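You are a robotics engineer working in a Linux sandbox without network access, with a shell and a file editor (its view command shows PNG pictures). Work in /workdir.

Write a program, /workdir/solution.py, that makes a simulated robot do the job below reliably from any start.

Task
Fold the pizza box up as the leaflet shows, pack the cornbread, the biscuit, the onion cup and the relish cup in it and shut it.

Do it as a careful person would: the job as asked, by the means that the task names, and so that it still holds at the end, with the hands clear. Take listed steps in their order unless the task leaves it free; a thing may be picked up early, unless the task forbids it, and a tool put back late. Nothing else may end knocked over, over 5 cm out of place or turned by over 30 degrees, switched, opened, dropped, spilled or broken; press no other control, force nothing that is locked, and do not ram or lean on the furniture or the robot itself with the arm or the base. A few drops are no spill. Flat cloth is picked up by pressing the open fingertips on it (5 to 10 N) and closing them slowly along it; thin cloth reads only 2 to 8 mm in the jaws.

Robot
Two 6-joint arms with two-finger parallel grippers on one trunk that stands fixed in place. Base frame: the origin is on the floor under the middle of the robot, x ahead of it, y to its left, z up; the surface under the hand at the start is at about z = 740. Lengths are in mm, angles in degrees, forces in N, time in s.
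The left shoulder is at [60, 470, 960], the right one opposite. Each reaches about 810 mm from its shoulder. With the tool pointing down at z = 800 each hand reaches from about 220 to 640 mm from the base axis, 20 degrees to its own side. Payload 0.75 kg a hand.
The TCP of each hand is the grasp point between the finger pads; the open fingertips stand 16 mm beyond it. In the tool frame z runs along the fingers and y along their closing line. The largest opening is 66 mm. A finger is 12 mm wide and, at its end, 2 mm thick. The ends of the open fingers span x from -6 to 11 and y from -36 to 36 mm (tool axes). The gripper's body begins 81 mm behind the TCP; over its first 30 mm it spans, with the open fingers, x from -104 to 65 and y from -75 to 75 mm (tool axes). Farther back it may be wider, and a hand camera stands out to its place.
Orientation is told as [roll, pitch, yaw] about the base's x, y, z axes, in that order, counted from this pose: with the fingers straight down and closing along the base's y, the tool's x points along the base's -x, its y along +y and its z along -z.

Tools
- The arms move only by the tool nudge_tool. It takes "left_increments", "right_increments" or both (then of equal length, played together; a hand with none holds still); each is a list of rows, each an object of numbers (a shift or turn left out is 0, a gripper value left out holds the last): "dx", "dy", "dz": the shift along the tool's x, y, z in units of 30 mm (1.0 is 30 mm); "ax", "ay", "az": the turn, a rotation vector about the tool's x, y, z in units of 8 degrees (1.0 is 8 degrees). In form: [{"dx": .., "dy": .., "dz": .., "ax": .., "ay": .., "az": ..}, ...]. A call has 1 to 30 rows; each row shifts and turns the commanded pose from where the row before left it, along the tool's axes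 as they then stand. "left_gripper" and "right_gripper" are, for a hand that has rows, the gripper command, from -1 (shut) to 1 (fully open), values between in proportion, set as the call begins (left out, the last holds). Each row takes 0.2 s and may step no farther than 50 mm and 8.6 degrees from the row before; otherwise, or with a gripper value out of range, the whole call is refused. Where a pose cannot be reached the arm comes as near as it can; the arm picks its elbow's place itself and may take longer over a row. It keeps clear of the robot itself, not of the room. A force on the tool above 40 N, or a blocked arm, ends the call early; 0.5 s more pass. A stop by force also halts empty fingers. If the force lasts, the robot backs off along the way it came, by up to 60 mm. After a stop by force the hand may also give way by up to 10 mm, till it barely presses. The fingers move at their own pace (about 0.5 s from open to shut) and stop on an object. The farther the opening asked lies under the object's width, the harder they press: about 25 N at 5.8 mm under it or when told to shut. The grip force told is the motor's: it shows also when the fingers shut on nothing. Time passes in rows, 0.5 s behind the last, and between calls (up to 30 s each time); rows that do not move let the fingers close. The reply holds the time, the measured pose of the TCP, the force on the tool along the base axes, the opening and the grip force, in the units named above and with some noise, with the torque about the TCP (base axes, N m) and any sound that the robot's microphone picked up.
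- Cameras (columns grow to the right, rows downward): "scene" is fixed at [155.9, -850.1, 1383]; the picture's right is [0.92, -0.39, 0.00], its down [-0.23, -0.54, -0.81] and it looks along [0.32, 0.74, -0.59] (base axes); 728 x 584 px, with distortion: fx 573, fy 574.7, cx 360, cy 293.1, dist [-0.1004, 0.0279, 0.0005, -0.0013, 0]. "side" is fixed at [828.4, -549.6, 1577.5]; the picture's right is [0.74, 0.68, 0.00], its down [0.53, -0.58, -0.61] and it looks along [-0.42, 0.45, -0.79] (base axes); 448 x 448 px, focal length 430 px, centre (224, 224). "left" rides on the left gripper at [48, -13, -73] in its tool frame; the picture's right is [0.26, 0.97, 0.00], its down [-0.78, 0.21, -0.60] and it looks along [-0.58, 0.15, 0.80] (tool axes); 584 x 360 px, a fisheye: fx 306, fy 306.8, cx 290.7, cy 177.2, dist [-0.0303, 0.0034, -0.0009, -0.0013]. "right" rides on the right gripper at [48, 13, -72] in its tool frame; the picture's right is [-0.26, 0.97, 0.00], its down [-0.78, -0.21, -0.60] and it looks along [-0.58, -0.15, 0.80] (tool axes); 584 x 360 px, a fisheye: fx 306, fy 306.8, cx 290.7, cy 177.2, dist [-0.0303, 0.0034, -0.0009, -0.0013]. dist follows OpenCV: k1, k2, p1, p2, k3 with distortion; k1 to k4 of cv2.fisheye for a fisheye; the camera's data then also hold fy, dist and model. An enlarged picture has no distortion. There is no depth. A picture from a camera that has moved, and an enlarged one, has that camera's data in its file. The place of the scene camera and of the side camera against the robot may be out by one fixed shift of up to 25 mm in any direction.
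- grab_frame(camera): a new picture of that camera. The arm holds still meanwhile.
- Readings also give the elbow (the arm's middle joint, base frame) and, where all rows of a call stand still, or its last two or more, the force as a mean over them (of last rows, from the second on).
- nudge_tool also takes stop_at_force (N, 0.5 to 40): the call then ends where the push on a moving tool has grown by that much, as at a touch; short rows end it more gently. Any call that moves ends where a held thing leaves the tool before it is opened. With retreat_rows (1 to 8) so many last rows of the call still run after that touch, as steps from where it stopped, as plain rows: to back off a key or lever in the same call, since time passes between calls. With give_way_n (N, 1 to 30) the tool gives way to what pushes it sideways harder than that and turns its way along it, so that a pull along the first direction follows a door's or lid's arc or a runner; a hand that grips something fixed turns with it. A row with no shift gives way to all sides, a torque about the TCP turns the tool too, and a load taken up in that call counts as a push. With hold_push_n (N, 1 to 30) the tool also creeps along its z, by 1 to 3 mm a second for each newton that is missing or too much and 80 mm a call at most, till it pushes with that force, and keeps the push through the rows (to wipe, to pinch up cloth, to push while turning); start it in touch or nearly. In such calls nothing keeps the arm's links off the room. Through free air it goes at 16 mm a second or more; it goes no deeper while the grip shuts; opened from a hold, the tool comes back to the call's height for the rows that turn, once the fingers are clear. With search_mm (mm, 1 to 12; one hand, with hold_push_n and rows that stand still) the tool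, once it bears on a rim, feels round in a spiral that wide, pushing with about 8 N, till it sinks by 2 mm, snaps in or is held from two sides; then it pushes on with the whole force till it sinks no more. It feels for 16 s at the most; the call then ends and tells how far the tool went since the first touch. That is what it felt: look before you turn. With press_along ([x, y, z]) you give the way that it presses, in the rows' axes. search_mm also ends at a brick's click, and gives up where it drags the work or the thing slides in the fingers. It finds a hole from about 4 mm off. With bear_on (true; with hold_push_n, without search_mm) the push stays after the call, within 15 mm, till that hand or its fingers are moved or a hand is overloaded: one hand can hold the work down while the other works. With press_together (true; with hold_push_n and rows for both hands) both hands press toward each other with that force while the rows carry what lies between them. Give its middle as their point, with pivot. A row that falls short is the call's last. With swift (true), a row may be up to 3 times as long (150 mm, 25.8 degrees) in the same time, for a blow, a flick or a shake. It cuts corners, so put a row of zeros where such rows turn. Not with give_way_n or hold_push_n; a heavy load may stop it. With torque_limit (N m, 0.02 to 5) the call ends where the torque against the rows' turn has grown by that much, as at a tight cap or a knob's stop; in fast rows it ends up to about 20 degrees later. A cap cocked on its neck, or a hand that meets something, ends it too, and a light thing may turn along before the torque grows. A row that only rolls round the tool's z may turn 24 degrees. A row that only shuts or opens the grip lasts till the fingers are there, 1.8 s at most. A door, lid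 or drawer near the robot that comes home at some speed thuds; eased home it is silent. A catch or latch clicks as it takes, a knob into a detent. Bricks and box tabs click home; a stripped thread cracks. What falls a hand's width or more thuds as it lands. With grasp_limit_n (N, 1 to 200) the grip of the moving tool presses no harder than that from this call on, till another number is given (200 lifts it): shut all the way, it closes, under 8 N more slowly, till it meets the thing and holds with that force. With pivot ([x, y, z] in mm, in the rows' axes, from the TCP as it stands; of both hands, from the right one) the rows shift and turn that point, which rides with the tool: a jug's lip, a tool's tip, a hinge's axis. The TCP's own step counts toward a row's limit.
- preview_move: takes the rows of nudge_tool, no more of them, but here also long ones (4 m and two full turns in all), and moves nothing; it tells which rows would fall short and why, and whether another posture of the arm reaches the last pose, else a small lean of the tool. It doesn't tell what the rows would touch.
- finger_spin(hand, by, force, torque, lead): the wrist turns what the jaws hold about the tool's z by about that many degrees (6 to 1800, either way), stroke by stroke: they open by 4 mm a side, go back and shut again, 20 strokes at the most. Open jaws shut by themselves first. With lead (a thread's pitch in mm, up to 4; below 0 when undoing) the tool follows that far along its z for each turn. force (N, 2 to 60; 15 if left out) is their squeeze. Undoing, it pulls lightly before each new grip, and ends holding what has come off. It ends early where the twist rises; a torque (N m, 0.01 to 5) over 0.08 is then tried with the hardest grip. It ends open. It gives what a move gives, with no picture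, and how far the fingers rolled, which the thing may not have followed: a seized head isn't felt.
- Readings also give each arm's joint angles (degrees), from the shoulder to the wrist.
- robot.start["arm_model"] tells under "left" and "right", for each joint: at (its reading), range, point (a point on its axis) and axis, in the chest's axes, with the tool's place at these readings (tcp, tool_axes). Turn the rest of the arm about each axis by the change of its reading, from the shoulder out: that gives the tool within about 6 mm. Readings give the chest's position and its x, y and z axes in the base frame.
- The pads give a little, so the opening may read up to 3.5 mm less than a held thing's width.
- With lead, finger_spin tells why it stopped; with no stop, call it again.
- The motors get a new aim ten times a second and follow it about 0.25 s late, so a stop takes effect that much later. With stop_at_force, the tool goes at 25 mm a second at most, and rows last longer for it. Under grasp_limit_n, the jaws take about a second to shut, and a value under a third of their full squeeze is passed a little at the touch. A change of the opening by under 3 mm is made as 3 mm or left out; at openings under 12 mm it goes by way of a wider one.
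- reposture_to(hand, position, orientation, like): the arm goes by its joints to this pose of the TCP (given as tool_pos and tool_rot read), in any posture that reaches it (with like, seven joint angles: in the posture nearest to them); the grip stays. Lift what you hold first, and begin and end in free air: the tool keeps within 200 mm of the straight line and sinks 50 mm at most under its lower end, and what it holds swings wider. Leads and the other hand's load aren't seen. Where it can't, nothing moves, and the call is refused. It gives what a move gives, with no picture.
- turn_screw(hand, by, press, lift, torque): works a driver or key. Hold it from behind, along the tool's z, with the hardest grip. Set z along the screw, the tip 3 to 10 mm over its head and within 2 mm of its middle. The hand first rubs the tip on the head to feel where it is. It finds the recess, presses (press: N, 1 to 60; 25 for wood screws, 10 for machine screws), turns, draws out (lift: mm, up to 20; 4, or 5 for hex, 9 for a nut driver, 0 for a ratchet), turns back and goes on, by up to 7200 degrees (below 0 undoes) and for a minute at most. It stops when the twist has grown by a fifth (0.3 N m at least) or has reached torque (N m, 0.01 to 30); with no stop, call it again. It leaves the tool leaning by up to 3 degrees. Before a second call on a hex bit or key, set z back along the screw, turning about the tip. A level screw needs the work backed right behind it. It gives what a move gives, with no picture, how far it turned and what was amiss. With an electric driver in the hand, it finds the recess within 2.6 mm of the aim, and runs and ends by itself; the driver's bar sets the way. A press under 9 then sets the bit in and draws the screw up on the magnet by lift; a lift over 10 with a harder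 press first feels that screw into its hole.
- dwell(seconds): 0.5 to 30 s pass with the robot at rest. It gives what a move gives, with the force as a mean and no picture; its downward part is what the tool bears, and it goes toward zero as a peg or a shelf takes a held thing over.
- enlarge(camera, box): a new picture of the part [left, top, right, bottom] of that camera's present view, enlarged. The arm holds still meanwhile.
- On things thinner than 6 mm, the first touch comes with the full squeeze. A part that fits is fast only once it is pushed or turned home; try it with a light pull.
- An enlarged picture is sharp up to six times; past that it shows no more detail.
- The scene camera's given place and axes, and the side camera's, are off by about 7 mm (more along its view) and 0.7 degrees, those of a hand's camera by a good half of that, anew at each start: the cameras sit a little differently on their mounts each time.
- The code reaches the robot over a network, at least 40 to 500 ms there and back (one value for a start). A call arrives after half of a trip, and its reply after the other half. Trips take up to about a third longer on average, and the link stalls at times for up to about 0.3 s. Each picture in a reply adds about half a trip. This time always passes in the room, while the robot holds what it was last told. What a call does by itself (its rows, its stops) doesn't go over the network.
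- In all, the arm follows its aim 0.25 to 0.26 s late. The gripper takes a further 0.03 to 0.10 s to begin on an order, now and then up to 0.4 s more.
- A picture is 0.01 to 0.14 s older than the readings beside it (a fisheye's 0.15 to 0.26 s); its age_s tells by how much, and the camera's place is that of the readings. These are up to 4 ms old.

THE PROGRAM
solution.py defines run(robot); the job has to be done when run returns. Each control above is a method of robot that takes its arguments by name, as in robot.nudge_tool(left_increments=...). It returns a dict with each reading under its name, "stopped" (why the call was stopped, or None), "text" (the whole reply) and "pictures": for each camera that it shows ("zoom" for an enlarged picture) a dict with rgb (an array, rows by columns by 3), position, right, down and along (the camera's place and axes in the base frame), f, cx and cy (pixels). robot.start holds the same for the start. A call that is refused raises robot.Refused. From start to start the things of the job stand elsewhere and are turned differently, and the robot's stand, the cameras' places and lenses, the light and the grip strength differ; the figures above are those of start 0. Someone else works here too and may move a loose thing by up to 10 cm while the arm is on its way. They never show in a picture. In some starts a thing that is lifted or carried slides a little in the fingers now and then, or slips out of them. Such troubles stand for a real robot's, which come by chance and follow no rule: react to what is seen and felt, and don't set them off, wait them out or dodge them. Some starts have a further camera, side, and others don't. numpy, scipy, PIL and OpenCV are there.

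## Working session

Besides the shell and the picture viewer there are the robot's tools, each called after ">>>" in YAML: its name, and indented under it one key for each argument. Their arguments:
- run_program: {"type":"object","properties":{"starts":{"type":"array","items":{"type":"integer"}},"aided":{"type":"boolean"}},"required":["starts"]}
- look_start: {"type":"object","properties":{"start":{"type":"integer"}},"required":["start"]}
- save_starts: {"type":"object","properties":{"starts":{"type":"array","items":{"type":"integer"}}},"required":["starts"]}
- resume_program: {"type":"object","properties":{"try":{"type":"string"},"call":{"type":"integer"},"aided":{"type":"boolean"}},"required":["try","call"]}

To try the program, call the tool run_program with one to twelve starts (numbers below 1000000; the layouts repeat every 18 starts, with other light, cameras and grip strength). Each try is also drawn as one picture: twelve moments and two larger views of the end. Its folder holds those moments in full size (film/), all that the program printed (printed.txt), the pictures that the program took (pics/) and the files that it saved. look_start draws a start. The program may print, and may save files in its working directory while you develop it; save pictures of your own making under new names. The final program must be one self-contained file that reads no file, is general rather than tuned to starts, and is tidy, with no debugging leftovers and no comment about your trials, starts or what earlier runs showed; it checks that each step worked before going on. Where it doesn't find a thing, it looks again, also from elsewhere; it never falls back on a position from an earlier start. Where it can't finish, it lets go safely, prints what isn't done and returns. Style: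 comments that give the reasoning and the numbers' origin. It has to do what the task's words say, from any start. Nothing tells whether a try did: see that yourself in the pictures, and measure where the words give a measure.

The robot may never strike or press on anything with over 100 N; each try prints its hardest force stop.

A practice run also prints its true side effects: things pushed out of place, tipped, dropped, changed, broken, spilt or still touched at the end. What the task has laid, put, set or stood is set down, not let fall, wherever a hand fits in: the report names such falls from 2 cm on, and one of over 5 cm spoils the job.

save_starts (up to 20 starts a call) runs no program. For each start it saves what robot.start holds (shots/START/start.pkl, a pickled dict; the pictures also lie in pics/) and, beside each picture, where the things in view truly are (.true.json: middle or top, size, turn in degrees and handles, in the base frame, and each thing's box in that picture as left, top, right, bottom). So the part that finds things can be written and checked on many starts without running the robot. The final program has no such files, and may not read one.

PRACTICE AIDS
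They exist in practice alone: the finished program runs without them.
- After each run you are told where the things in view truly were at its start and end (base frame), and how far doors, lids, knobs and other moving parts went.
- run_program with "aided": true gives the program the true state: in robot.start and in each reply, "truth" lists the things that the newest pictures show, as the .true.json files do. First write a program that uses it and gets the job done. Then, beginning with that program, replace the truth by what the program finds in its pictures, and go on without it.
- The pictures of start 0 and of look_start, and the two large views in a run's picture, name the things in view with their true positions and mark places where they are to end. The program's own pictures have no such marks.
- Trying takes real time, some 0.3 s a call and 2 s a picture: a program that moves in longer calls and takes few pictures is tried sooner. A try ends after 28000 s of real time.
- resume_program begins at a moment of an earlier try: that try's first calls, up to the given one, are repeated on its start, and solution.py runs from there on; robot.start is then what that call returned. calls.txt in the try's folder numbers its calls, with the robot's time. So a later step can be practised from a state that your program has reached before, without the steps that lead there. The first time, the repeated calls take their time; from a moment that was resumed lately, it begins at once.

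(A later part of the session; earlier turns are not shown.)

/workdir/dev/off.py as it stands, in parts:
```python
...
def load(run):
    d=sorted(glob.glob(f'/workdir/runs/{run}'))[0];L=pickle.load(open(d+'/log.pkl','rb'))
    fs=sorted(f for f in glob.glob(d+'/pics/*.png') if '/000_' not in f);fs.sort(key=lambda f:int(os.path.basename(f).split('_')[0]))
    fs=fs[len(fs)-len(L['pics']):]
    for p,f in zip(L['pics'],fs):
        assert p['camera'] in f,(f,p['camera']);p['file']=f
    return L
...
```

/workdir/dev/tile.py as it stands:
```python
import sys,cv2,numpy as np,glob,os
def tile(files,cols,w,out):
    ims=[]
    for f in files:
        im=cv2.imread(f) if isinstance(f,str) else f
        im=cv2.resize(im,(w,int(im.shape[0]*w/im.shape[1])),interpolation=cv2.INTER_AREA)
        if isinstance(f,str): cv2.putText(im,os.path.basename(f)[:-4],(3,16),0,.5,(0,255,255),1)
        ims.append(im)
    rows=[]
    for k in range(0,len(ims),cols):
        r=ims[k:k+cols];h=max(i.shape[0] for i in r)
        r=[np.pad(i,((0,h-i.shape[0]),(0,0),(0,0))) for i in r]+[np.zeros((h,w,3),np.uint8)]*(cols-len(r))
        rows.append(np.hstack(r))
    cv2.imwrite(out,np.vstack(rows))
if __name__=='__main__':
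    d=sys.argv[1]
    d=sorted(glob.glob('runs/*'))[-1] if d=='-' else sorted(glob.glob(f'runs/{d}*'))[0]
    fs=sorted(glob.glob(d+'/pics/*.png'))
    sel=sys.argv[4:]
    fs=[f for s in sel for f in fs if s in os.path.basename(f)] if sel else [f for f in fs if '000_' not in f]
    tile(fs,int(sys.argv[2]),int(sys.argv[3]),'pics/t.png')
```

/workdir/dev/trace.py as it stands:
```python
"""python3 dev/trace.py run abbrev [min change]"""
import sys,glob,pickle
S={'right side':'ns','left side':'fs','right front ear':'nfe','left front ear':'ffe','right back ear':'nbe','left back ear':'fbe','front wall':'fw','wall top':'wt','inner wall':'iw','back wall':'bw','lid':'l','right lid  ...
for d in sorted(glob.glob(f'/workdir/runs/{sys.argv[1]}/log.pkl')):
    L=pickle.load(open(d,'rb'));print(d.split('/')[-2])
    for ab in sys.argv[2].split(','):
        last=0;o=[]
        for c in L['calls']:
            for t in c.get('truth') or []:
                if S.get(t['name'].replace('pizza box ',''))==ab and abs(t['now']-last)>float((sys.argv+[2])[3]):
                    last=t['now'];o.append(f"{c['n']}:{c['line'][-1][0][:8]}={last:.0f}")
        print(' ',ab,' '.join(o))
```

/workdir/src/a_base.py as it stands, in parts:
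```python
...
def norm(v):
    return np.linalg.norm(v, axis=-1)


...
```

```bash
cd /workdir; for s in 1 4 5 7 12 15; do echo "#### $s"; grep -v '^$' runs/061_start$s/printed.txt | sed -n '/slide the box to the food/,$p' | grep -v '^    ' | cut -c1-200; done
```

```text
#### 1
== slide the box to the food 443 t878 real1284
456 m0.77 [379.1 -59.3   0.2] [382.0, -54.0] 1.0 iw=98/90 lf=67/78
== crease the back wall 456 t900 real1304
497 m0.76 [378.7 -54.7   0.3] [381.0, -49.0] 1.0 iw=98/84 bw=37/39 lf=68/78
== pack the cornbread 497 t999 real1444
539 m0.77 [378.8 -54.6   0.3] [381.0, -50.0] 1.0 iw=98/84 lf=68/78
== pack the biscuit 539 t1044 real1488
567 m0.76 [378.8 -54.7   0.3] [381.0, -50.0] 1.0 lf=68/78
== pack the onion cup 567 t1074 real1522
595 m0.78 [378.7 -54.7   0.3] [381.0, -50.0] 1.0 iw=98/84 lf=68/78
== pack the relish cup 595 t1105 real1556
623 m0.80 [378.9 -54.5   0.3] [381.0, -50.0] 1.0 iw=98/84 lf=68/78
== shut the lid 623 t1136 real1590
649 m0.79 [380.1 -55.1   0.1] [382.0, -50.0] 1.0 iw=98/84 bw=87 l=95 lf=66/86 nw=116/93 fwg=115/94
675 m0.80 [380.2 -55.3   0.1] [382.0, -50.0] 1.0 iw=98/84 bw=88 l=94 lf=69 nw=115/93 fwg=114
FAILED 675 StepFailed('could not shut the lid') [('do', 1583)]
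{'nudge_tool': 1234, 'dwell': 307, 'left': 37, 'right': 32, 'scene': 37, 'side': 21} cpu 49
#### 4
== slide the box to the food 518 t1092 real1523
531 m0.74 [386.2 -61.8  -0.5] [382.0, -67.0] -1.0 
== crease the back wall 531 t1116 real1547
572 m0.76 [384.2 -60.8  -1.4] [379.0, -67.0] -2.0 bw=39
== pack the cornbread 572 t1223 real1707
614 m0.75 [384.1 -60.8  -1.4] [379.0, -67.0] -2.0 
== pack the biscuit 614 t1276 real1753
642 m0.75 [384.2 -60.8  -1.4] [379.0, -67.0] -2.0 
== pack the onion cup 642 t1312 real1787
670 m0.77 [384.1 -60.9  -1.4] [379.0, -67.0] -2.0 
== pack the relish cup 670 t1348 real1819
698 m0.77 [380.3 -52.5   9.2] [376.0, -59.0] 9.0 
726 m0.78 [380.4 -52.5   9.2] [376.0, -59.0] 9.0 
== shut the lid 726 t1420 real1896
752 m0.75 [382.2 -55.5   9.2] [377.0, -61.0] 9.0 bw=90/88 l=90/92 lf=66/87 nw=87/96 fwg=114/94
778 m0.75 [383.  -58.5   8.9] [378.0, -64.0] 9.0 bw=89 l=93 lf=72/86 nw=113 fwg=115/94
== ALL DONE 778 real2070
{'nudge_tool': 1513, 'dwell': 353, 'left': 45, 'right': 36, 'scene': 40, 'side': 25} cpu 56
#### 5
== slide the box to the food 445 t908 real1291
458 m0.79 [388.8 -58.6  -0.2] [386.0, -66.0] -2.0 
== crease the back wall 458 t931 real1310
499 m0.69 [390.7 -54.5  -1. ] [387.0, -62.0] -2.0 bw=28 l=12/40
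== pack the cornbread 499 t1034 real1463
541 m0.69 [391.  -54.2  -1. ] [387.0, -62.0] -2.0 l=12/40
== pack the biscuit 541 t1082 real1513
569 m0.70 [391.  -54.3  -1. ] [387.0, -62.0] -2.0 l=12/40
== pack the onion cup 569 t1116 real1554
597 m0.71 [391.  -54.2  -1. ] [387.0, -62.0] -2.0 l=13/40
== pack the relish cup 597 t1150 real1593
625 m0.73 [391.  -54.1  -1. ] [387.0, -62.0] -2.0 l=13/40
== shut the lid 625 t1185 real1630
651 m0.65 [390.9 -54.1  -1. ] [387.0, -62.0] -2.0 bw=93 l=109/38 lf=92/79 nw=87/93 fwg=114/84
== ALL DONE 651 real1673
{'nudge_tool': 1206, 'dwell': 284, 'left': 41, 'right': 34, 'scene': 41, 'side': 25} cpu 44
#### 7
== slide the box to the food 445 t887 real1296
458 m0.81 [377.9 -60.4  -0.3] [380.0, -66.0] -1.0 
== crease the back wall 458 t909 real1318
499 m0.82 [377.5 -57.2  -0.4] [379.0, -64.0] -2.0 bw=37
== pack the cornbread 499 t1009 real1464
541 m0.81 [377.5 -57.   -0.4] [379.0, -64.0] -2.0 
== pack the biscuit 541 t1053 real1508
569 m0.81 [377.5 -56.9  -0.4] [379.0, -64.0] -2.0 
== pack the onion cup 569 t1084 real1544
Trouble (pack the onion cup): the onion cup is not where it was
583 m0.80 [377.6 -56.9  -0.4] [379.0, -64.0] -2.0 
625 m0.81 [377.6 -56.8  -0.4] [379.0, -64.0] -2.0 
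== pack the relish cup 625 t1139 real1607
653 m0.82 [377.6 -56.8  -0.4] [379.0, -64.0] -2.0 
== shut the lid 653 t1170 real1638
679 m0.84 [380.7 -59.3  -0.1] [382.0, -65.0] -1.0 bw=88 l=93 lf=67/86 nw=113/95 fwg=113/95
705 m0.85 [380.4 -62.1   0.2] [] -180 bw=88 l=94 lf=67/86 nw=113/94 fwg=115
FAILED 705 StepFailed('could not shut the lid') [('do', 1583)]
{'nudge_tool': 1294, 'dwell': 333, 'left': 38, 'right': 28, 'scene': 36, 'side': 18} cpu 50
#### 12
== slide the box to the food 446 t878 real1287
459 m0.80 [376.7 -67.5  -0. ] [375.0, -67.0] 0.0 
== crease the back wall 459 t901 real1309
500 m0.78 [374.2 -69.2  -0.4] [373.0, -70.0] 0.0 bw=38
== pack the cornbread 500 t999 real1447
542 m0.78 [374.4 -69.4  -0.4] [373.0, -70.0] 0.0 
== pack the biscuit 542 t1043 real1490
570 m0.77 [374.4 -69.2  -0.4] [373.0, -70.0] 0.0 
== pack the onion cup 570 t1074 real1520
598 m0.78 [374.4 -69.3  -0.4] [373.0, -70.0] 0.0 
== pack the relish cup 598 t1104 real1556
626 m0.79 [374.4 -69.2  -0.4] [373.0, -70.0] 0.0 
== shut the lid 626 t1135 real1591
652 m0.78 [378.  -61.3  -0.3] [376.0, -62.0] 0.0 bw=49 l=45 lf=78 nw=93 fwg=91
678 m0.73 [399.6 -53.5   1.6] [398.0, -55.0] 2.0 bw=49 l=46 lf=78 nw=91 fwg=88
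FAILED 678 StepFailed('could not shut the lid') [('do', 1583)]
{'nudge_tool': 1252, 'dwell': 327, 'left': 33, 'right': 27, 'scene': 33, 'side': 16} cpu 48
#### 15
== slide the box to the food 441 t1040 real1424
454 m0.78 [377.8 -61.5  -0.1] [377.0, -60.0] 0.0 
== crease the back wall 454 t1067 real1449
495 m0.74 [376.9 -56.4   0.4] [376.0, -56.0] 1.0 bw=36
== pack the cornbread 495 t1182 real1621
537 m0.73 [377.2 -56.2   0.3] [376.0, -56.0] 1.0 
== pack the biscuit 537 t1244 real1671
565 m0.73 [377.3 -56.4   0.3] [376.0, -56.0] 1.0 
== pack the onion cup 565 t1287 real1711
593 m0.75 [377.1 -56.4   0.3] [376.0, -56.0] 1.0 
== pack the relish cup 593 t1331 real1750
621 m0.76 [377.2 -56.4   0.3] [376.0, -56.0] 1.0 
== shut the lid 621 t1374 real1789
647 m0.84 [378.3 -55.5   0.5] [377.0, -55.0] 1.0 bw=87 l=94 lf=66/86 nw=118/94 fwg=116/96
673 m0.81 [378.2 -56.    0.5] [] -180 bw=87 l=95 lf=67/86 nw=117/94 fwg=117
FAILED 673 StepFailed('could not shut the lid') [('do', 1583)]
{'nudge_tool': 1393, 'dwell': 340, 'left': 46, 'right': 39, 'scene': 44, 'side': 30} cpu 48
```

```bash
cd /workdir && for s in 1 4 5 7 12 15; do echo "#### $s"; grep -v '^$' runs/061_start$s/printed.txt | sed '/slide the box to the food/,$d' | grep -E 'Trouble|!!|/' | grep -v 'left the tool' | cut -c1-170; done; python3 dev/trace.py '061_start*' fbe,nbe,bw 3 | cut -c1-900
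```

```text
#### 1
228 m0.83 [ 397.3 -209.     1.1] [402.0, -203.0] 2.0 nfe=81/84
290 m0.76 [ 384.4 -123.    -0.6] [388.0, -118.0] 0.0 fw=33 iw=-3/1
  !! 318  ['heard: click, click']
334 m0.78 [ 379.5 -117.9   -1. ] [383.0, -112.0] 0.0 fw=87/90 iw=98/84 fbe=84/76
344 m0.74 [377.  -98.2  -1.3] [380.0, -91.0] -1.0 iw=97/86 fbe=84/76
381 m0.75 [ 377.5 -115.9   -2. ] [381.0, -111.0] -1.0 iw=98/88 lf=66/78 nw=75 fwg=74
412 m0.75 [ 377.1 -117.8   -2.7] [380.0, -113.0] -2.0 iw=98/89 lf=67/78 fwg=94
443 m0.77 [ 380.  -118.5   -2. ] [383.0, -113.0] -1.0 iw=98/90 lf=67/78 nw=91/93
#### 4
Trouble (start the sides): could not slide the blank to the edge
364 m0.74 [ 398.5 -123.1   -1.2] [393.0, -129.0] -1.0 fw=32 iw=-2/2
  !! 394  ['heard: click, click']
409 m0.75 [ 396.3 -118.5   -1.3] [391.0, -124.0] -1.0 fw=88 iw=87/84 fbe=85/75
419 m0.71 [ 394.2 -102.2   -2.2] [389.0, -107.0] -2.0 fbe=84/75
456 m0.76 [ 394.2 -118.7   -2.2] [389.0, -124.0] -2.0 lf=78/79 nw=76 fwg=73
#### 5
291 m0.78 [ 396.8 -120.1    0.3] [391.0, -128.0] -1.0 fw=32 iw=-1/1
  !! 318  ['heard: click, click']
333 m0.79 [ 390.8 -114.3    0.1] [386.0, -122.0] -1.0 fw=89 iw=88/84
  !! 370  ['right hand out of reach, approached as far as the arm can: row 6 (row 6: joint 5 at its end (1 is at the shoulder); short by 7.0 mm and 0.0 degrees)']
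Trouble (bend up the lid's flaps): a pose was out of reach
383 m0.78 [ 391.4 -111.8   -0. ] [387.0, -119.0] -1.0 lf=76/78 nw=74 fwg=74
#### 7
  !! 321  ['heard: click, click']
336 m0.82 [ 381.6 -117.7   -0.1] [382.0, -123.0] -1.0 fw=88 iw=88/84
383 m0.80 [ 378.7 -114.5   -0.8] [379.0, -120.0] -2.0 lf=76/79 nw=72/74 fwg=75
445 m0.81 [ 380.3 -122.4   -0.5] [381.0, -128.0] -2.0 nw=93/95
#### 12
  !! 322  ['heard: click, click']
337 m0.78 [ 379.6 -118.2   -1.1] [378.0, -118.0] -1.0 fw=89 iw=89 fbe=83/77
347 m0.75 [ 376.2 -107.2   -1.6] [375.0, -107.0] -1.0 fbe=83/77
446 m0.78 [ 377.3 -133.4   -2.1] [376.0, -133.0] -2.0 nw=91/92
#### 15
265 m0.74 [ 388.1 -122.2   -0.9] [386.0, -121.0] 0.0 fw=24/18
  !! 317  ['heard: click, click']
332 m0.77 [ 381.5 -118.1   -0.1] [381.0, -117.0] 0.0 fw=89 iw=88/85 fbe=83/76
342 m0.81 [378.1 -98.4  -0.6] [377.0, -97.0] 0.0 fbe=83/76
379 m0.76 [ 379.2 -117.3   -0.4] [378.0, -116.0] 0.0 lf=76/78 nw=74 fwg=72
410 m0.73 [ 379.  -120.8   -0.8] [378.0, -119.0] 0.0 fwg=95/96
441 m0.77 [ 381.  -123.4   -0.5] [381.0, -122.0] 0.0 nw=91/94
061_start1
  fbe 130:raise_si=-4 195:fold_ear=-0 196:fold_ear=149 198:fold_ear=85 267:hold_dow=82 326:stand_ba=76 462:tuck_bac=88
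  nbe 155:raise_si=-3 175:fold_ear=0 176:fold_ear=150 178:fold_ear=85 462:tuck_bac=89
  bw 98:roll=19 100:roll=22 104:shift=11 106:roll=4 253:take_fro=10 257:take_fro=4 300:wait_unt=1 490:stand_ba=39 631:push_lid=90
061_start12
  fbe 131:raise_si=-6 132:raise_si=-1 196:fold_ear=148 198:fold_ear=84 268:hold_dow=81 329:stand_ba=77 465:tuck_bac=94 466:tuck_bac=88 661:push_lid=100
  nbe 155:raise_si=-3 176:fold_ear=149 178:fold_ear=84 479:crease_b=88
  bw 85:roll=19 91:shift=11 93:roll=3 253:take_fro=10 257:take_fro=4 391:overbend=0 471:crease_b=17 472:push_lid=39 644:stand_ba=86 654:shut_lid=49 662:push_lid=85 667:push_lid=90 670:stand_ba=86
061_start15
  fbe 130:raise_si=-3 195:fold_ear=0 196:fold_ear=148 198:fold_ear=84 283:stand_ba=80 324:stand_ba=76 460:tuck_bac=88
  nbe 155:raise_si=-3 176:fold_ear=150 178:fold_ear=85 460:tuck_bac=89
  bw 98:roll=19 100:roll=22 104:shift=11 106:roll=2 253:take_fro=10 257:take_fro=5 299:roll_inn=1 466:crease_b=17 467:push_lid=37 648:shut_lid=88
061_start4
  fbe 191:raise_si=-4 269:fold_ear=0 270:fold_ear=149 272:fold_ear=85 341:hold_dow=81 401:stand_ba=75 537:tuck_bac=88
  nbe 230:raise_si=-6 231:raise_si=-1 250:fold_ear=150 252:fold_ear=85 537:tuck_bac=89
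  bw 146:roll=20 152:shift=12 154:roll=5 185:raise_si=2 327:take_fro=10 331:take_fro=4 442:bend_lid=-1 543:crease_b=16 544:push_lid=37 740:shut_lid=90
061_start5
  fbe 107:roll=4 125:raise_si=-1 132:raise_si=-7 133:raise_si=-1 197:fold_ear=149 199:fold_ear=85 464:tuck_bac=90
  nbe 156:raise_si=-3 177:fold_ear=150 179:fold_ear=85 464:tuck_bac=80 478:crease_b=89
  bw 99:roll=18 105:shift=11 107:roll=6 125:raise_si=2 254:take_fro=10 258:take_fro=4 391:overbend=1 470:crease_b=17 492:stand_ba=10
061_start7
  fbe 130:raise_si=-4 196:fold_ear=149 198:fold_ear=84 464:tuck_bac=88
  nbe 155:raise_si=-3 175:fold_ear=-0 176:fold_ear=151 178:fold_ear=86 464:tuck_bac=89
  bw 98:roll=19 104:shift=11 106:roll=3 253:take_fro=10 257:take_fro=4 390:overbend=-0 470:crease_b=18 471:push_lid=38 475:push_lid=76 493:stand_ba=38 667:shut_lid=90
```

```bash
cd /workdir && cat dev/calls.py; python3 dev/calls.py 061_start12 626 648 bw,l,nw,fwg,nbe,fbe; python3 dev/calls.py 061_start7 653 672 bw,l,nw,fwg,nbe,fbe
```

```text
"""python3 dev/calls.py run first last [panel abbreviations]"""
exec(open('/workdir/dev/off.py').read())
L=pickle.load(open(glob.glob(f'/workdir/runs/{sys.argv[1]}/log.pkl')[0],'rb'))
S={'right side':'ns','left side':'fs','right front ear':'nfe','left front ear':'ffe','right back ear':'nbe','left back ear':'fbe','front wall':'fw','wall top':'wt','inner wall':'iw','back wall':'bw','lid':'l','right lid wing':'nw','left lid wing':'fwg','lid flap':'lf'}
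for c in L['calls']:
    if int(sys.argv[2])<=c['n']<=int(sys.argv[3]):
        T={t['name'].replace('pizza box ',''):t for t in c.get('truth') or []};b=Box(c['box']);t=T.get('pizza box',{})
        o=f"{c['n']} {[l for l in c['line']][-1][0]} {np.int32(t.get('centre',[]))} t{t.get('tilt','')} "+' '.join(f"{S[k]}={v['now']:.0f}" for k,v in T.items() if S.get(k) in sys.argv[4:])
        for h in c['moved']: o+=f" |{h[0]} {np.int32(np.round((c['at'][h]-b.origin)@b.axes))} lag{np.int32(np.round(c['at'][h]-c['aims'][h][0]))} F{np.int32(c[h+'_contact_force'])} o{c[h+'_opening']:.0f}"
        print(' '.join(o.split()))
627 shut_lid [373 -70 753] t0 |l [-13 122 77] lag[-3 2 -3] F[0 0 3] o66
628 shut_lid [373 -70 753] t0 |l [-11 108 44] lag[-1 0 -1] F[-4 4 2] o66
629 shut_lid [373 -70 753] t0 |l [-10 98 45] lag[0 0 0] F[-5 6 2] o66
630 shut_lid [373 -70 753] t0 |r [ 32 -357 118] lag[0 3 4] F[0 2 3] o66
631 shut_lid [373 -70 753] t0 |r [ 34 -291 103] lag[2 1 5] F[2 0 1] o66
632 push_lid [373 -70 753] t0 |r [ 35 -244 161] lag[3 0 5] F[ 6 -1 -5] o66
633 push_lid [373 -70 753] t0 |r [ 35 -100 207] lag[3 0 7] F[-7 -4 0] o66
634 push_lid [373 -70 753] t0 |r [ 37 -33 182] lag[5 0 8] F[-6 -6 1] o66
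635 push_lid [373 -70 753] t0 |r [ 38 -6 158] lag[ 6 0 10] F[-7 -6 0] o66
636 push_lid [373 -70 753] t0 |r [ 38 23 108] lag[6 2 8] F[-7 -8 0] o66
637 shut_lid [373 -70 753] t0 |l [-33 104 66] lag[-1 0 0] F[ 0 0 -5] o66
638 shut_lid [373 -70 753] t0 |l [-33 85 63] lag[-1 4 -3] F[-4 8 1] o66
639 shut_lid [373 -69 753] t0 |l [-34 89 64] lag[-2 2 -2] F[ 7 -7 -3] o66 |r [40 29 90] lag[ 8 2 14] F[-3 -4 5] o66
640 shut_lid [373 -69 753] t0 |l [-36 162 90] lag[-4 2 0] F[ 5 -5 -3] o66
641 push_lid [376 -62 753] t0 |r [43 36 90] lag[11 7 31] F[-6 -9 18] o66
642 shut_lid [376 -62 753] t0 |r [43 36 90] lag[11 7 31] F[-2 -5 30] o66
643 shut_lid [376 -62 753] t0
644 stand_back [376 -62 753] t0 |r [ 37 30 116] lag[5 2 6] F[ 0 -1 -4] o66
645 stand_back [376 -62 753] t0 |r [ -2 -398 243] lag[-1 2 3] F[7 0 1] o66
646 stand_back [376 -62 753] t0 |l [-34 161 111] lag[-2 1 1] F[ 0 0 -5] o66
647 stand_back [376 -62 753] t0 |l [ -8 237 241] lag[-2 -3 1] F[ 0 0 -4] o66
648 look [376 -62 753] t0
654 shut_lid [379 -64 753] t0 |l [-11 120 76] lag[-1 0 -4] F[1 0 3] o66
655 shut_lid [379 -64 753] t0 |l [ -8 105 44] lag[ 2 -3 -1] F[-4 4 3] o66
656 shut_lid [379 -64 753] t0 |l [-8 96 43] lag[ 2 -2 -2] F[-4 5 2] o66
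657 shut_lid [379 -64 753] t0 |r [ 32 -359 116] lag[0 1 2] F[1 0 2] o66
658 shut_lid [379 -65 753] t0 |r [ 31 -292 100] lag[-1 1 2] F[ 0 -1 3] o66
659 push_lid [379 -65 753] t0 |r [ 32 -244 158] lag[ 0 -1 1] F[ 5 -2 -4] o66
660 push_lid [379 -65 753] t0 |r [ 33 -101 201] lag[ 1 -1 1] F[-7 -3 0] o66
661 push_lid [379 -65 753] t0 |r [ 36 -33 176] lag[4 0 2] F[-6 -6 0] o66
662 push_lid [379 -65 753] t0 |r [ 35 -7 150] lag[ 3 -1 2] F[-6 -6 1] o66
663 push_lid [379 -65 753] t0 |r [ 35 20 102] lag[3 0 2] F[-6 -6 1] o66
664 shut_lid [379 -65 753] t0 |l [-33 102 63] lag[-1 -2 -3] F[ 0 0 -5] o66
665 shut_lid [380 -65 753] t0 |l [-32 84 61] lag[ 0 3 -5] F[-7 11 3] o66
666 shut_lid [382 -65 753] t0 |l [-35 85 62] lag[-3 -2 -4] F[ 6 -8 -4] o66 |r [38 27 80] lag[6 0 4] F[-5 -6 3] o66
667 shut_lid [382 -65 753] t0 |l [-34 158 87] lag[-2 -2 -3] F[ 5 -6 -4] o66
668 push_lid [382 -65 753] t0 |r [38 30 63] lag[6 1 4] F[2 0 3] o66
669 shut_lid [382 -65 753] t0 |r [34 26 55] lag[ 2 -3 -4] F[ 2 1 10] o66
670 shut_lid [382 -65 753] t0
671 stand_back [382 -65 753] t0 |r [ 34 28 108] lag[ 2 0 -2] F[ 0 0 -4] o66
672 stand_back [382 -65 753] t0 |r [ -7 -400 241] lag[-2 0 1] F[6 0 1] o66
```

View /workdir/runs/061_start12/film.png

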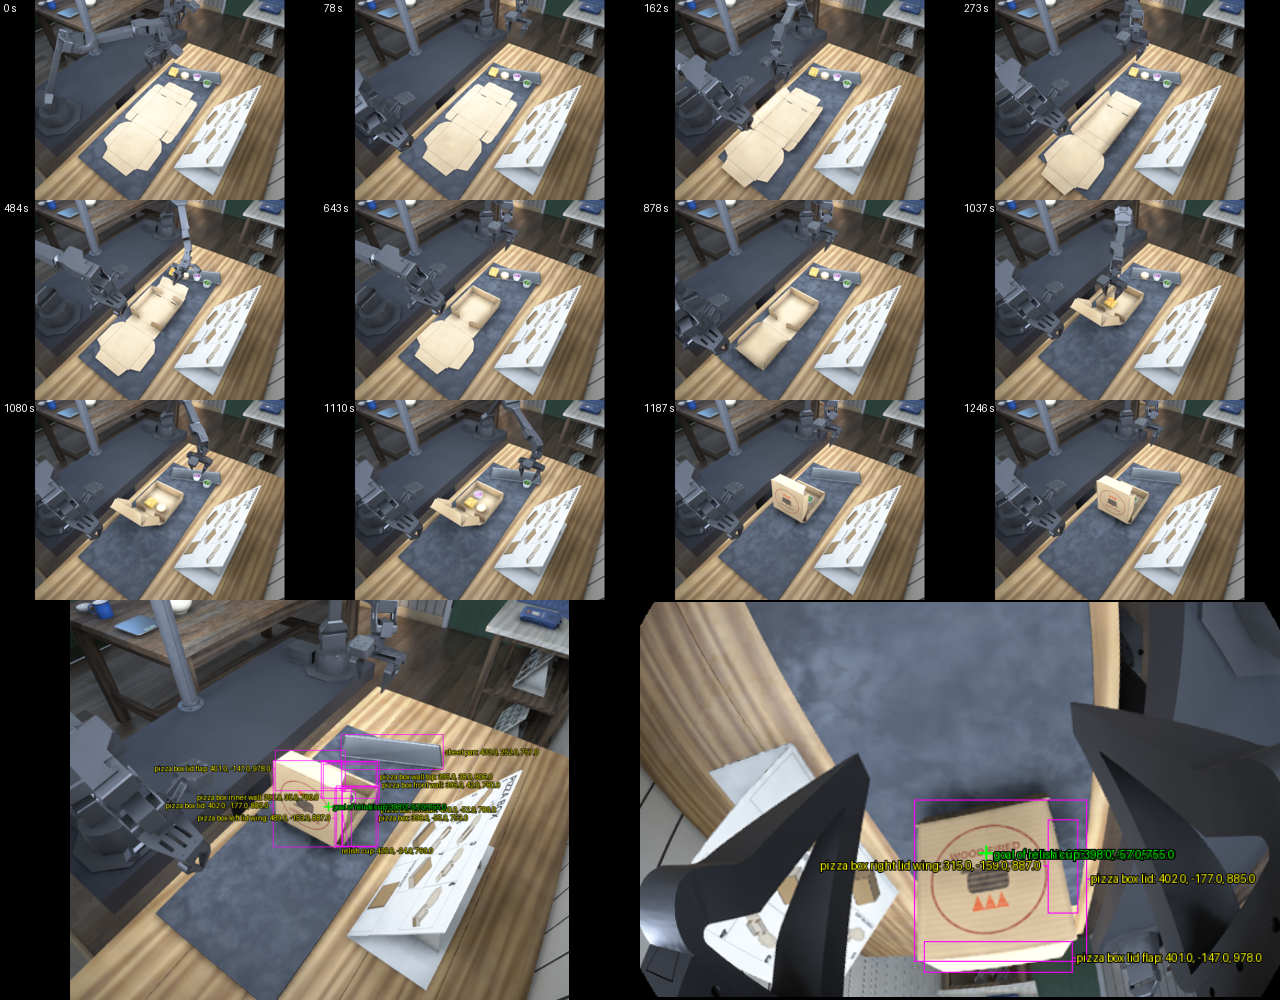

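```bash
cd /workdir && python3 dev/calls.py 061_start4 670 722 ; grep -v '^$' runs/061_start4/printed.txt | sed -n '/pack the cornbread/,/shut/p' | cut -c1-120; python3 dev/calls.py 061_start5 460 474 nbe fbe bw l;  python3 dev/calls.py 061_start7 462 466 nbe fbe bw l
```

```text
671 reach_for [379 -67 753] t0 |l [225 214 95] lag[ 1 -4 -2] F[-6 2 0] o66
672 reach_for [379 -67 753] t0 |l [224 213 52] lag[-1 -4 -3] F[ 1 -1 3] o66
673 food_views [379 -67 753] t0
677 reach_for [379 -67 753] t0 |l [223 214 40] lag[-2 -3 -3] F[0 0 1] o66
678 reach_for [379 -67 753] t0 |l [221 215 11] lag[-4 -2 -8] F[-16 7 1] o66
679 reach_for [379 -67 753] t0 |l [228 216 26] lag[ 0 -4 0] F[-17 6 1] o66
680 pack [379 -67 753] t0 |l [230 215 26] lag[ 1 -4 -1] F[ 7 -3 1] o48
681 pack [379 -67 753] t0
682 pack [359 -60 753] t0 |l [30 23 46] lag[-3 -5 4] F[0 0 5] o48
683 pack [367 -59 753] t0 |l [29 21 30] lag[-4 -7 8] F[-3 4 8] o49
684 pack [367 -59 753] t0
685 pack [376 -59 753] t0 |l [27 23 22] lag[-6 -5 0] F[-3 3 4] o58
686 pack [376 -59 753] t0 |l [29 24 62] lag[-4 -4 -5] F[ 0 0 -5] o58
687 food_views [376 -59 753] t0
691 stand_back [376 -59 753] t0 |r [ -6 -401 236] lag[-2 -1 -4] F[ 1 -1 0] o66
692 stand_back [376 -59 753] t0 |l [ 30 23 106] lag[-3 -5 -4] F[ 0 0 -4] o58
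693 stand_back [376 -59 753] t0 |l [-19 237 240] lag[ 1 -3 0] F[ 8 -6 1] o66
694 look [376 -59 753] t0
699 reach_for [376 -59 753] t0 |l [ 38 12 100] lag[-2 -1 0] F[-8 11 0] o66
700 reach_for [376 -59 753] t0 |l [37 12 57] lag[-3 -2 -1] F[0 0 2] o66
701 food_views [376 -59 753] t0
705 reach_for [376 -59 753] t0 |l [39 12 45] lag[-1 -2 -1] F[ 1 -1 2] o66
706 reach_for [376 -59 753] t0 |l [38 12 21] lag[-2 -2 -1] F[0 0 3] o66
707 reach_for [376 -59 753] t0 |l [39 14 19] lag[-4 -1 -5] F[ 5 -8 0] o66
708 pack [376 -59 753] t0 |l [39 16 18] lag[-4 1 -6] F[0 0 0] o46
709 pack [376 -59 753] t0
710 pack [376 -59 753] t0 |l [32 25 41] lag[-1 -3 -1] F[0 0 2] o46
711 pack [376 -59 753] t0 |l [32 27 21] lag[-1 -2 -1] F[0 1 2] o46
712 pack [376 -59 753] t0
713 pack [376 -59 753] t0 |l [31 28 18] lag[-2 0 -4] F[-5 5 1] o58
714 pack [376 -59 753] t0 |l [34 27 64] lag[ 1 -1 -3] F[ 0 0 -4] o58
715 food_views [376 -59 753] t0
719 stand_back [376 -59 753] t0 |r [ -76 -394 235] lag[-2 -1 -5] F[ 0 -1 1] o66
720 stand_back [376 -59 753] t0 |l [ 33 26 107] lag[ 0 -2 -3] F[ 0 0 -5] o58
721 stand_back [376 -59 753] t0 |l [ 29 235 238] lag[ 1 -3 -2] F[ 6 -5 1] o66
722 look [376 -59 753] t0
== pack the cornbread 572 t1223 real1707
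    cornbread [0. 0. 0. 0.] tilt 0
    cornbread [ 1.7 -4.3  0.  -0.6] tilt 0
614 m0.75 [384.1 -60.8  -1.4] [379.0, -67.0] -2.0 
== pack the biscuit 614 t1276 real1753
    biscuit [0. 0. 0. 0.] tilt 0
    biscuit [ 1.9 -1.6  0.   1.4] tilt 0
642 m0.75 [384.2 -60.8  -1.4] [379.0, -67.0] -2.0 
== pack the onion cup 642 t1312 real1787
    onion cup [0. 0. 0. 0.] tilt 0
    onion cup [ 0.  -1.2  0.   1.4] tilt 0
670 m0.77 [384.1 -60.9  -1.4] [379.0, -67.0] -2.0 
== pack the relish cup 670 t1348 real1819
    relish cup [0. 0. 0. 0.] tilt 0
    relish cup [0.2 0.6 0.  1.4] tilt 0
698 m0.77 [380.3 -52.5   9.2] [376.0, -59.0] 9.0 
    relish cup [0. 0. 0. 0.] tilt 0
    relish cup [ 0.6 -2.6  0.  -9.2] tilt 0
726 m0.78 [380.4 -52.5   9.2] [376.0, -59.0] 9.0 
== shut the lid 726 t1420 real1896
460 clamp [386 -66 753] t0 nbe=85 fbe=82 bw=1 |l [-25 92 23] lag[ 0 -1 1] F[-4 9 1] o50
461 clamp [386 -67 754] t0 nbe=85 fbe=82 bw=1 |l [-24 91 23] lag[ 1 -2 1] F[-4 6 1] o8
462 tuck_back_ears [386 -67 754] t0 fbe=82 bw=1 nbe=85 l=-2 |r [ 6 -126 92] lag[6 4 2] F[-5 -5 1] o66
463 tuck_back_ears [386 -67 754] t0 bw=1 fbe=82 nbe=85 l=-2 |r [ 6 -125 22] lag[6 5 4] F[1 0 3] o66
464 tuck_back_ears [384 -67 754] t0 bw=1 fbe=90 nbe=80 l=-2 |r [ 7 -100 24] lag[7 5 6] F[ 6 4 -1] o66
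465 tuck_back_ears [384 -67 754] t0 fbe=88 nbe=79 bw=1 l=-2 |r [ 4 -124 117] lag[4 6 7] F[ 0 0 -4] o66
466 crease_back [384 -67 754] t0 nbe=79 l=-2 |r [ 38 -368 133] lag[6 5 4] F[-5 2 2] o66
467 crease_back [385 -67 754] t0 l=-2 nbe=79 |r [ 40 -369 88] lag[8 4 4] F[-5 2 3] o66
468 crease_back [384 -54 791] t23 l=-2 nbe=79 |l [-27 105 21] lag[-2 3 -1] F[ 4 -6 6] o8
469 crease_back [385 -53 792] t23 l=-2 bw=1 |r [ 37 -260 63] lag[5 5 3] F[2 0 3] o66
470 crease_back [384 -62 754] t0 l=10 bw=17 |l [-26 95 22] lag[-1 2 0] F[-4 7 14] o8
471 push_lid [384 -62 755] t1 l=38 bw=20 |r [ 36 -217 135] lag[4 2 5] F[ 6 -2 -7] o66
472 push_lid [384 -62 754] t0 l=85 fbe=88 |r [ 37 -99 184] lag[5 2 5] F[-2 -1 -2] o66
473 push_lid [399 -54 764] t6 l=86 fbe=91 |r [ 71 -69 187] lag[ 39 -32 21] F[ -7 -25 14] o66
474 crease_back [400 -53 761] t4 l=81 fbe=90
462 tuck_back_ears [380 -69 754] t0 bw=2 nbe=86 fbe=82 l=-2 |r [ -1 -131 90] lag[-1 -1 0] F[-4 -3 1] o66
463 tuck_back_ears [380 -69 753] t0 bw=2 nbe=86 fbe=82 l=-2 |r [ -1 -131 17] lag[-1 -1 -1] F[2 0 2] o66
464 tuck_back_ears [380 -69 753] t0 bw=2 nbe=89 fbe=88 l=-2 |r [ -1 -105 18] lag[-1 0 0] F[ 7 6 -4] o66
465 tuck_back_ears [380 -69 753] t0 fbe=88 nbe=89 bw=2 l=-2 |r [ 2 -129 111] lag[2 1 1] F[ 0 0 -5] o66
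466 crease_back [381 -70 753] t0 nbe=89 l=-2 |r [ 33 -371 130] lag[1 1 1] F[-5 2 3] o66
```

```bash
cd /workdir && grep -v '^$' runs/061_start4/printed.txt | sed '/lay the lid/,$d' | cut -c1-120; grep -v '^$' runs/061_start5/printed.txt | sed '/lay the lid/,$d' | cut -c1-120;  python3 dev/calls.py 061_start4 50 112 | grep -v stand_back | grep -v look
```

```text
== find the blank 0 t0 real0
gauge [5.  5.8 1.4]
64 m0.96 [ 499.  -165.     1.1] [494.0, -171.0] 1.0 
== start the sides 64 t100 real86
77 m0.93 [ 416.7 -203.8   -3.1] [411.0, -210.0] -3.0 
95 m0.93 [ 361.  -212.9   -7.9] [356.0, -218.0] -8.0 
Trouble (start the sides): could not slide the blank to the edge
102 m0.94 [ 361.1 -212.7   -7.9] [356.0, -218.0] -8.0 ns=0 fs=0
120 m0.91 [ 410.7 -207.8    2.6] [405.0, -214.0] 3.0 
138 m0.90 [ 404.2 -206.     0.8] [399.0, -212.0] 1.0 
165 m0.68 [ 400.3 -197.     2.4] [395.0, -203.0] 2.0 ns=48 fs=25
== find the blank 0 t0 real0
gauge [ 3.7 10.   2.1]
64 m0.97 [498.6 -46.    1.7] [495.0, -56.0] 0.0 
== start the sides 64 t93 real84
78 m0.88 [ 411.3 -199.4   -1.2] [404.0, -207.0] -2.0 
91 m0.89 [ 404.6 -204.1   -1.2] [398.0, -212.0] -2.0 
118 m0.74 [ 393.2 -197.8   -0. ] [387.0, -206.0] -1.0 ns=48 fs=24
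50 calibrate [ 494 -171 753] t0
52 calibrate [ 494 -171 753] t0 |r [-122 -21 160] lag[-2 -1 0] F[-4 -6 -1] o66
53 calibrate [ 494 -171 753] t0
65 hold_down [ 494 -171 753] t0 |r [ -9 -121 87] lag[ 1 -1 -2] F[-6 -4 1] o66
66 hold_down [ 494 -171 753] t0 |r [ -10 -121 7] lag[ 0 -1 -3] F[1 0 3] o66
67 hold_down [ 494 -171 753] t0 |r [ -10 -120 3] lag[ 0 0 -1] F[-1 -1 7] o66
68 hold_down [ 494 -171 753] t0 |r [ -10 -121 3] lag[ 0 -1 -1] F[ 2 1 15] o66
69 slide_blank [ 412 -209 753] t0 |r [-139 -169 3] lag[-4 -2 -1] F[6 2 0] o66
78 hold_down [ 411 -210 753] t0 |r [ -11 -122 87] lag[-1 -2 -2] F[2 0 3] o66
79 hold_down [ 411 -210 753] t0 |r [ -12 -121 8] lag[-2 -1 -2] F[1 0 3] o66
80 hold_down [ 412 -210 753] t0 |r [ -11 -121 3] lag[-1 -1 -1] F[0 0 8] o66
81 hold_down [ 412 -210 753] t0 |r [ -11 -121 3] lag[-1 -1 -1] F[ 3 0 16] o66
82 hold_down [ 412 -210 753] t0 |l [ -9 176 85] lag[ 1 1 -4] F[2 0 3] o66
83 hold_down [ 412 -210 753] t0 |l [-13 176 6] lag[-3 2 -4] F[-2 3 3] o66
84 hold_down [ 412 -210 753] t0 |l [-11 174 6] lag[-1 -1 2] F[-2 6 6] o66
85 hold_down [ 412 -210 753] t0 |l [-10 174 5] lag[ 0 -1 1] F[ 0 3 15] o66
86 slide_blank [ 401 -207 753] t0 |l [-29 179 6] lag[12 8 2] F[10 -7 6] o66 |r [ -22 -121 3] lag[-1 2 -1] F[6 4 3] o66
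103 hold_down [ 356 -218 754] t0 |r [ -12 -121 87] lag[-2 0 -2] F[1 0 3] o66
104 hold_down [ 356 -218 754] t0 |r [ -13 -122 9] lag[-3 -1 -1] F[2 0 3] o66
105 hold_down [ 356 -218 753] t0 |r [ -13 -122 3] lag[-3 -1 -1] F[-1 0 9] o66
106 hold_down [ 355 -218 758] t9 |r [ -13 -121 2] lag[-3 -1 -2] F[ 0 0 17] o66
107 hold_down [ 355 -218 758] t9 |l [-12 176 86] lag[-2 1 -3] F[2 0 2] o66
108 hold_down [ 356 -218 754] t1 |l [-13 176 7] lag[-3 2 -3] F[-2 1 4] o66
109 hold_down [ 356 -218 754] t1 |l [-11 174 6] lag[-1 -1 2] F[-3 9 9] o66
110 hold_down [ 356 -218 753] t0 |l [-11 174 6] lag[-1 -1 2] F[-3 4 15] o66
111 slide_blank [ 400 -211 753] t0 |l [ 1 183 5] lag[-9 -3 1] F[-9 9 17] o66 |r [ 52 -108 2] lag[-8 -3 -2] F[-18 -7 27] o65
```

```bash
cd /workdir; python3 dev/calls.py 061_start4 86 91; for s in 1 4 5 7 12 15; do echo "#### $s"; grep -E '!!' runs/061_start$s/printed.txt | grep -v heard | cut -c1-110; done
cat > /tmp/lag.py <<'E'
exec(open('/workdir/dev/off.py').read())
for d in sorted(glob.glob('/workdir/runs/061*/log.pkl')):
    L=pickle.load(open(d,'rb'));print(d.split('/')[-2])
    for h in ('left','right'):
        o=[]
        for c in L['calls']:
            if c['moved']==[h] and c['line'][-1][0]=='stand_back' and c['at'][h][2]>980:
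                e=np.int32(np.round(c['at'][h]-c['aims'][h][0]));s=f"{e[0]},{e[1]},{e[2]}"
                if not o or o[-1].split(':')[1]!=s: o.append(f"{c['n']}:{s}")
        print(' ',h[0],' '.join(o[::2]))
E
python3 /tmp/lag.py
```

```text
86 slide_blank [ 401 -207 753] t0 |l [-29 179 6] lag[12 8 2] F[10 -7 6] o66 |r [ -22 -121 3] lag[-1 2 -1] F[6 4 3] o66
87 stand_back [ 401 -207 753] t0 |r [ -13 -118 110] lag[-1 2 0] F[-1 1 -4] o66
88 stand_back [ 356 -218 754] t0 |r [ -33 -241 240] lag[-1 -1 0] F[-1 1 -5] o66
89 stand_back [ 356 -218 754] t0 |l [-17 174 105] lag[-1 -1 -5] F[ 0 0 -6] o66
90 stand_back [ 356 -218 754] t0 |l [-34 239 236] lag[-2 -1 -4] F[ 0 0 -3] o66
91 look [ 356 -218 754] t0
#### 1
#### 4
#### 5
  !! 370  ['right hand out of reach, approached as far as the arm can: row 6 (row 6: joint 5 at its end (1 is 
#### 7
#### 12
  !! 307 stopped in row 4 (left hand): the held thing left the tool; the commanded pose is now the measured on
#### 15
061_start1
  l 2:-1,-1,0 59:-2,1,-2 85:0,-1,-2 137:-2,1,-4 183:0,1,-2 223:0,1,-4 285:-1,1,-3 376:1,-1,-3 451:0,0,-2 534:3,1,-1 590:2,-1,-1 644:2,0,-2
  r 1:0,1,1 58:1,1,-3 84:0,-1,1 135:1,-1,0 181:1,-1,-1 221:2,-1,-1 261:1,-2,0 327:1,-2,-1 405:1,-2,0 449:1,-1,1 532:0,-4,1 642:1,-3,3
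061_start12
  l 2:1,-1,-2 59:0,0,-3 99:2,-1,-2 137:1,-2,-3 183:2,-1,-2 223:1,-2,-3 285:-1,-2,-3 379:-1,-1,8 441:0,0,7 537:0,0,-1 593:-1,-1,-2 647:-2,-3,1
  r 1:0,0,0 58:1,-3,-2 98:-1,-1,0 135:0,0,-3 181:0,0,0 242:-2,1,0 284:1,0,-1 377:1,0,0 439:3,3,6 493:2,-1,4 563:0,-1,5 645:-1,2,3
061_start15
  l 2:0,0,-1 59:-3,1,-2 85:0,-1,-2 137:-1,0,-3 183:1,-1,-2 223:1,0,-2 285:-2,0,-4 374:-2,-1,-3 436:-1,-2,-2 490:-1,-1,0 560:-1,-1,-1 616:0,-2,-2 668:0,1,1
  r 1:0,0,0 58:2,1,-2 84:0,0,1 135:-2,2,0 181:-1,0,0 221:-1,1,-1 261:-3,2,-1 325:1,1,-2 403:-2,1,0 447:0,0,0 530:-2,-1,0 614:-2,-1,0 666:-2,1,0
061_start4
  l 2:0,0,-1 59:-1,1,-2 90:-2,-1,-4 115:-1,-2,-4 160:1,0,-3 198:1,-2,-4 236:0,-3,-3 277:2,0,-3 318:0,-2,-2 404:2,0,-3 482:1,-2,-2 526:0,-2,-1 609:4,0,-2 665:1,-1,-2 721:1,-3,-2 773:1,-1,0
  r 1:1,0,0 58:-1,-1,-1 88:-1,-1,0 113:0,0,-1 159:2,1,-1 196:2,-2,-2 234:0,-1,-4 275:-1,1,-2 316:-1,0,-4 358:0,-1,-5 480:0,0,-6 524:1,-1,-3 607:-1,-2,-5 663:-2,-1,-4 745:0,-4,-4
061_start5
  l 2:-1,-1,-1 59:1,-2,-1 86:0,-1,-1 138:-1,0,-1 184:-2,-2,-2 224:0,-1,-4 286:-2,1,-4 378:0,0,-2 440:-1,0,-3 494:-1,-2,0 564:1,-2,-4 620:1,2,-1
  r 1:-2,0,-1 58:0,-1,-1 85:0,0,0 136:-1,-1,-2 182:-1,2,-2 222:-3,2,-1 262:-4,0,1 326:-3,1,0 407:5,3,3 451:2,3,4 534:2,1,3 590:2,3,4
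061_start7
  l 2:1,-1,-2 59:0,1,-2 85:-1,-3,-1 137:2,-1,-4 183:0,-2,-5 223:1,-2,-4 285:-1,-1,-4 378:0,-2,-3 440:0,-3,-4 494:1,-1,-1 564:2,0,-3 620:2,-2,-3 674:0,-4,-1
  r 1:-1,-1,-1 58:-1,-1,0 84:1,1,1 135:-1,1,1 181:0,1,1 221:-1,1,-1 261:-1,1,0 329:0,1,0 407:1,-1,1 451:-1,-1,1 534:0,-1,2 618:-1,1,3 698:1,1,1
```

```bash
cd /workdir && cat > dev/jumps.py <<'E'
"""things that jumped while both hands were clear"""
exec(open('/workdir/dev/off.py').read())
for d in sorted(f for g in sys.argv[1:] for f in glob.glob(f'/workdir/runs/{g}*/log.pkl')):
    L=pickle.load(open(d,'rb'));last={};pc=None
    for c in L.get('calls',[]):
        for t in c.get('truth') or []:
            n=t['name']
            if n in('pizza box','cornbread','biscuit','onion cup','relish cup','sheet pan'):
                p=np.array(t['centre'],float)
                if n in last and norm(p-last[n][0])>12 and 'line' in c and c['line'][-1][0] not in ('pack','slide_blank','roll','take_front_flap','slide_box','bend_lid_flaps','crease_back'):
                    print(d.split('/')[-2],n,last[n][1],c['n'],'t%.0f'%c['clock'],c['line'][-1][0],last[n][0],p,t['yaw']-last[n][2],{h:(np.int32(pc['at'][h]-last[n][0]),np.int32(c['at'][h]-last[n][0])) for h in c['moved']})
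                last[n]=p,c['n'],t['yaw']
        pc=c
E
python3 dev/jumps.py 05 06 | sed 's/array//g;s/, dtype=int32//g' | tr -s ' '
```

```text
Traceback (most recent call last):
  File "/workdir/dev/jumps.py", line 5, in <module>
    for c in L.get('calls',[]):
             ^^^^^
AttributeError: 'list' object has no attribute 'get'
```

```bash
cd /workdir && python3 dev/jumps.py 056 057 058 059 06 | sed 's/array//g;s/, dtype=int32//g' | tr -s ' '
```

```text
Traceback (most recent call last):
  File "/workdir/dev/jumps.py", line 4, in <module>
    L=pickle.load(open(d,'rb'));last={};pc=None
EOFError: Ran out of input
```

```bash
cd /workdir && python3 dev/jumps.py 056 057 058 06 | sed 's/array//g;s/, dtype=int32//g' | tr -s ' '
```

```text
Traceback (most recent call last):
  File "/workdir/dev/jumps.py", line 4, in <module>
    L=pickle.load(open(d,'rb'));last={};pc=None
EOFError: Ran out of input
```

```bash
cd /workdir && ls -la runs/0[56]*/log.pkl | awk '{print $5,$9}' | tr '\n' ' '; df -h /workdir | tail -1; find runs -name log.pkl -size 0 -delete; python3 dev/jumps.py 057 058 06 | sed 's/array//g;s/, dtype=int32//g' | tr -s ' '
```

```text
465543 runs/050_start0/log.pkl 255021 runs/051_start0/log.pkl 227530 runs/052_start0/log.pkl 30747 runs/053_start0/log.pkl 26227 runs/053_start11/log.pkl 28758 runs/053_start12/log.pkl 30758 runs/053_start17/log.pkl 30751 runs/053_start4/log.pkl 30745 runs/053_start7/log.pkl 392126 runs/054_start11/log.pkl 403148 runs/054_start17/log.pkl 402986 runs/054_start4/log.pkl 24938 runs/055_start12/log.pkl 31141 runs/056_start12/log.pkl 395147 runs/057_start0/log.pkl 619671 runs/057_start12/log.pkl 702862 runs/057_start4/log.pkl 2709619 runs/058_start1/log.pkl 2805968 runs/058_start11/log.pkl 2779029 runs/058_start12/log.pkl 2640374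 runs/058_start15/log.pkl 3082441 runs/058_start4/log.pkl 2784636 runs/058_start7/log.pkl 851368 runs/060_start13/log.pkl 858917 runs/060_start15/log.pkl 963328 runs/060_start16/log.pkl 859860 runs/060_start2/log.pkl 853425 runs/060_start3/log.pkl 860133 runs/060_start5/log.pkl 959703 runs/060_start6/log.pkl 858048 runs/060_start9/log.pkl 3274867 runs/061_start1/log.pkl 3309321 runs/061_start12/log.pkl 3261623 runs/061_start15/log.pkl 3763167 runs/061_start4/log.pkl 3172070 runs/061_start5/log.pkl 3402272 runs/061_start7/log.pkl /dev/vda        252G  3.2G   78G   4% /Traceback (most recent call last):
  File "/workdir/dev/jumps.py", line 4, in <module>
    L=pickle.load(open(d,'rb'));last={};pc=None
EOFError: Ran out of input
```

```bash
cd /workdir && python3 - <<'E'
import glob,pickle
for f in sorted(glob.glob('runs/0[56]*/log.pkl')):
    try: pickle.load(open(f,'rb'))
    except Exception as e: print(f,repr(e))
E
cat dev/tile.py | head -30; ls runs/057*/ runs/06*start1/; grep -n "sys.argv" dev/off.py dev/tile.py
```

```text
runs/057_start0/log.pkl EOFError('Ran out of input')
import sys,cv2,numpy as np,glob,os
def tile(files,cols,w,out):
    ims=[]
    for f in files:
        im=cv2.imread(f) if isinstance(f,str) else f
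        im=cv2.resize(im,(w,int(im.shape[0]*w/im.shape[1])),interpolation=cv2.INTER_AREA)
        if isinstance(f,str): cv2.putText(im,os.path.basename(f)[:-4],(3,16),0,.5,(0,255,255),1)
        ims.append(im)
    rows=[]
    for k in range(0,len(ims),cols):
        r=ims[k:k+cols];h=max(i.shape[0] for i in r)
        r=[np.pad(i,((0,h-i.shape[0]),(0,0),(0,0))) for i in r]+[np.zeros((h,w,3),np.uint8)]*(cols-len(r))
        rows.append(np.hstack(r))
    cv2.imwrite(out,np.vstack(rows))
if __name__=='__main__':
    d=sys.argv[1]
    d=sorted(glob.glob('runs/*'))[-1] if d=='-' else sorted(glob.glob(f'runs/{d}*'))[0]
    fs=sorted(glob.glob(d+'/pics/*.png'))
    sel=sys.argv[4:]
    fs=[f for s in sel for f in fs if s in os.path.basename(f)] if sel else [f for f in fs if '000_' not in f]
    tile(fs,int(sys.argv[2]),int(sys.argv[3]),'pics/t.png')
runs/057_start0/:
calls.txt
film
film.png
log.pkl
pics
printed.txt
solution.py

runs/057_start12/:
calls.txt
film
film.png
log.pkl
pics
printed.txt
solution.py

runs/057_start4/:
calls.txt
film
film.png
log.pkl
pics
printed.txt
solution.py

runs/061_start1/:
calls.txt
film
film.png
log.pkl
pics
printed.txt
solution.py
dev/tile.py:16:    d=sys.argv[1]
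dev/tile.py:19:    sel=sys.argv[4:]
dev/tile.py:21:    tile(fs,int(sys.argv[2]),int(sys.argv[3]),'pics/t.png')
```

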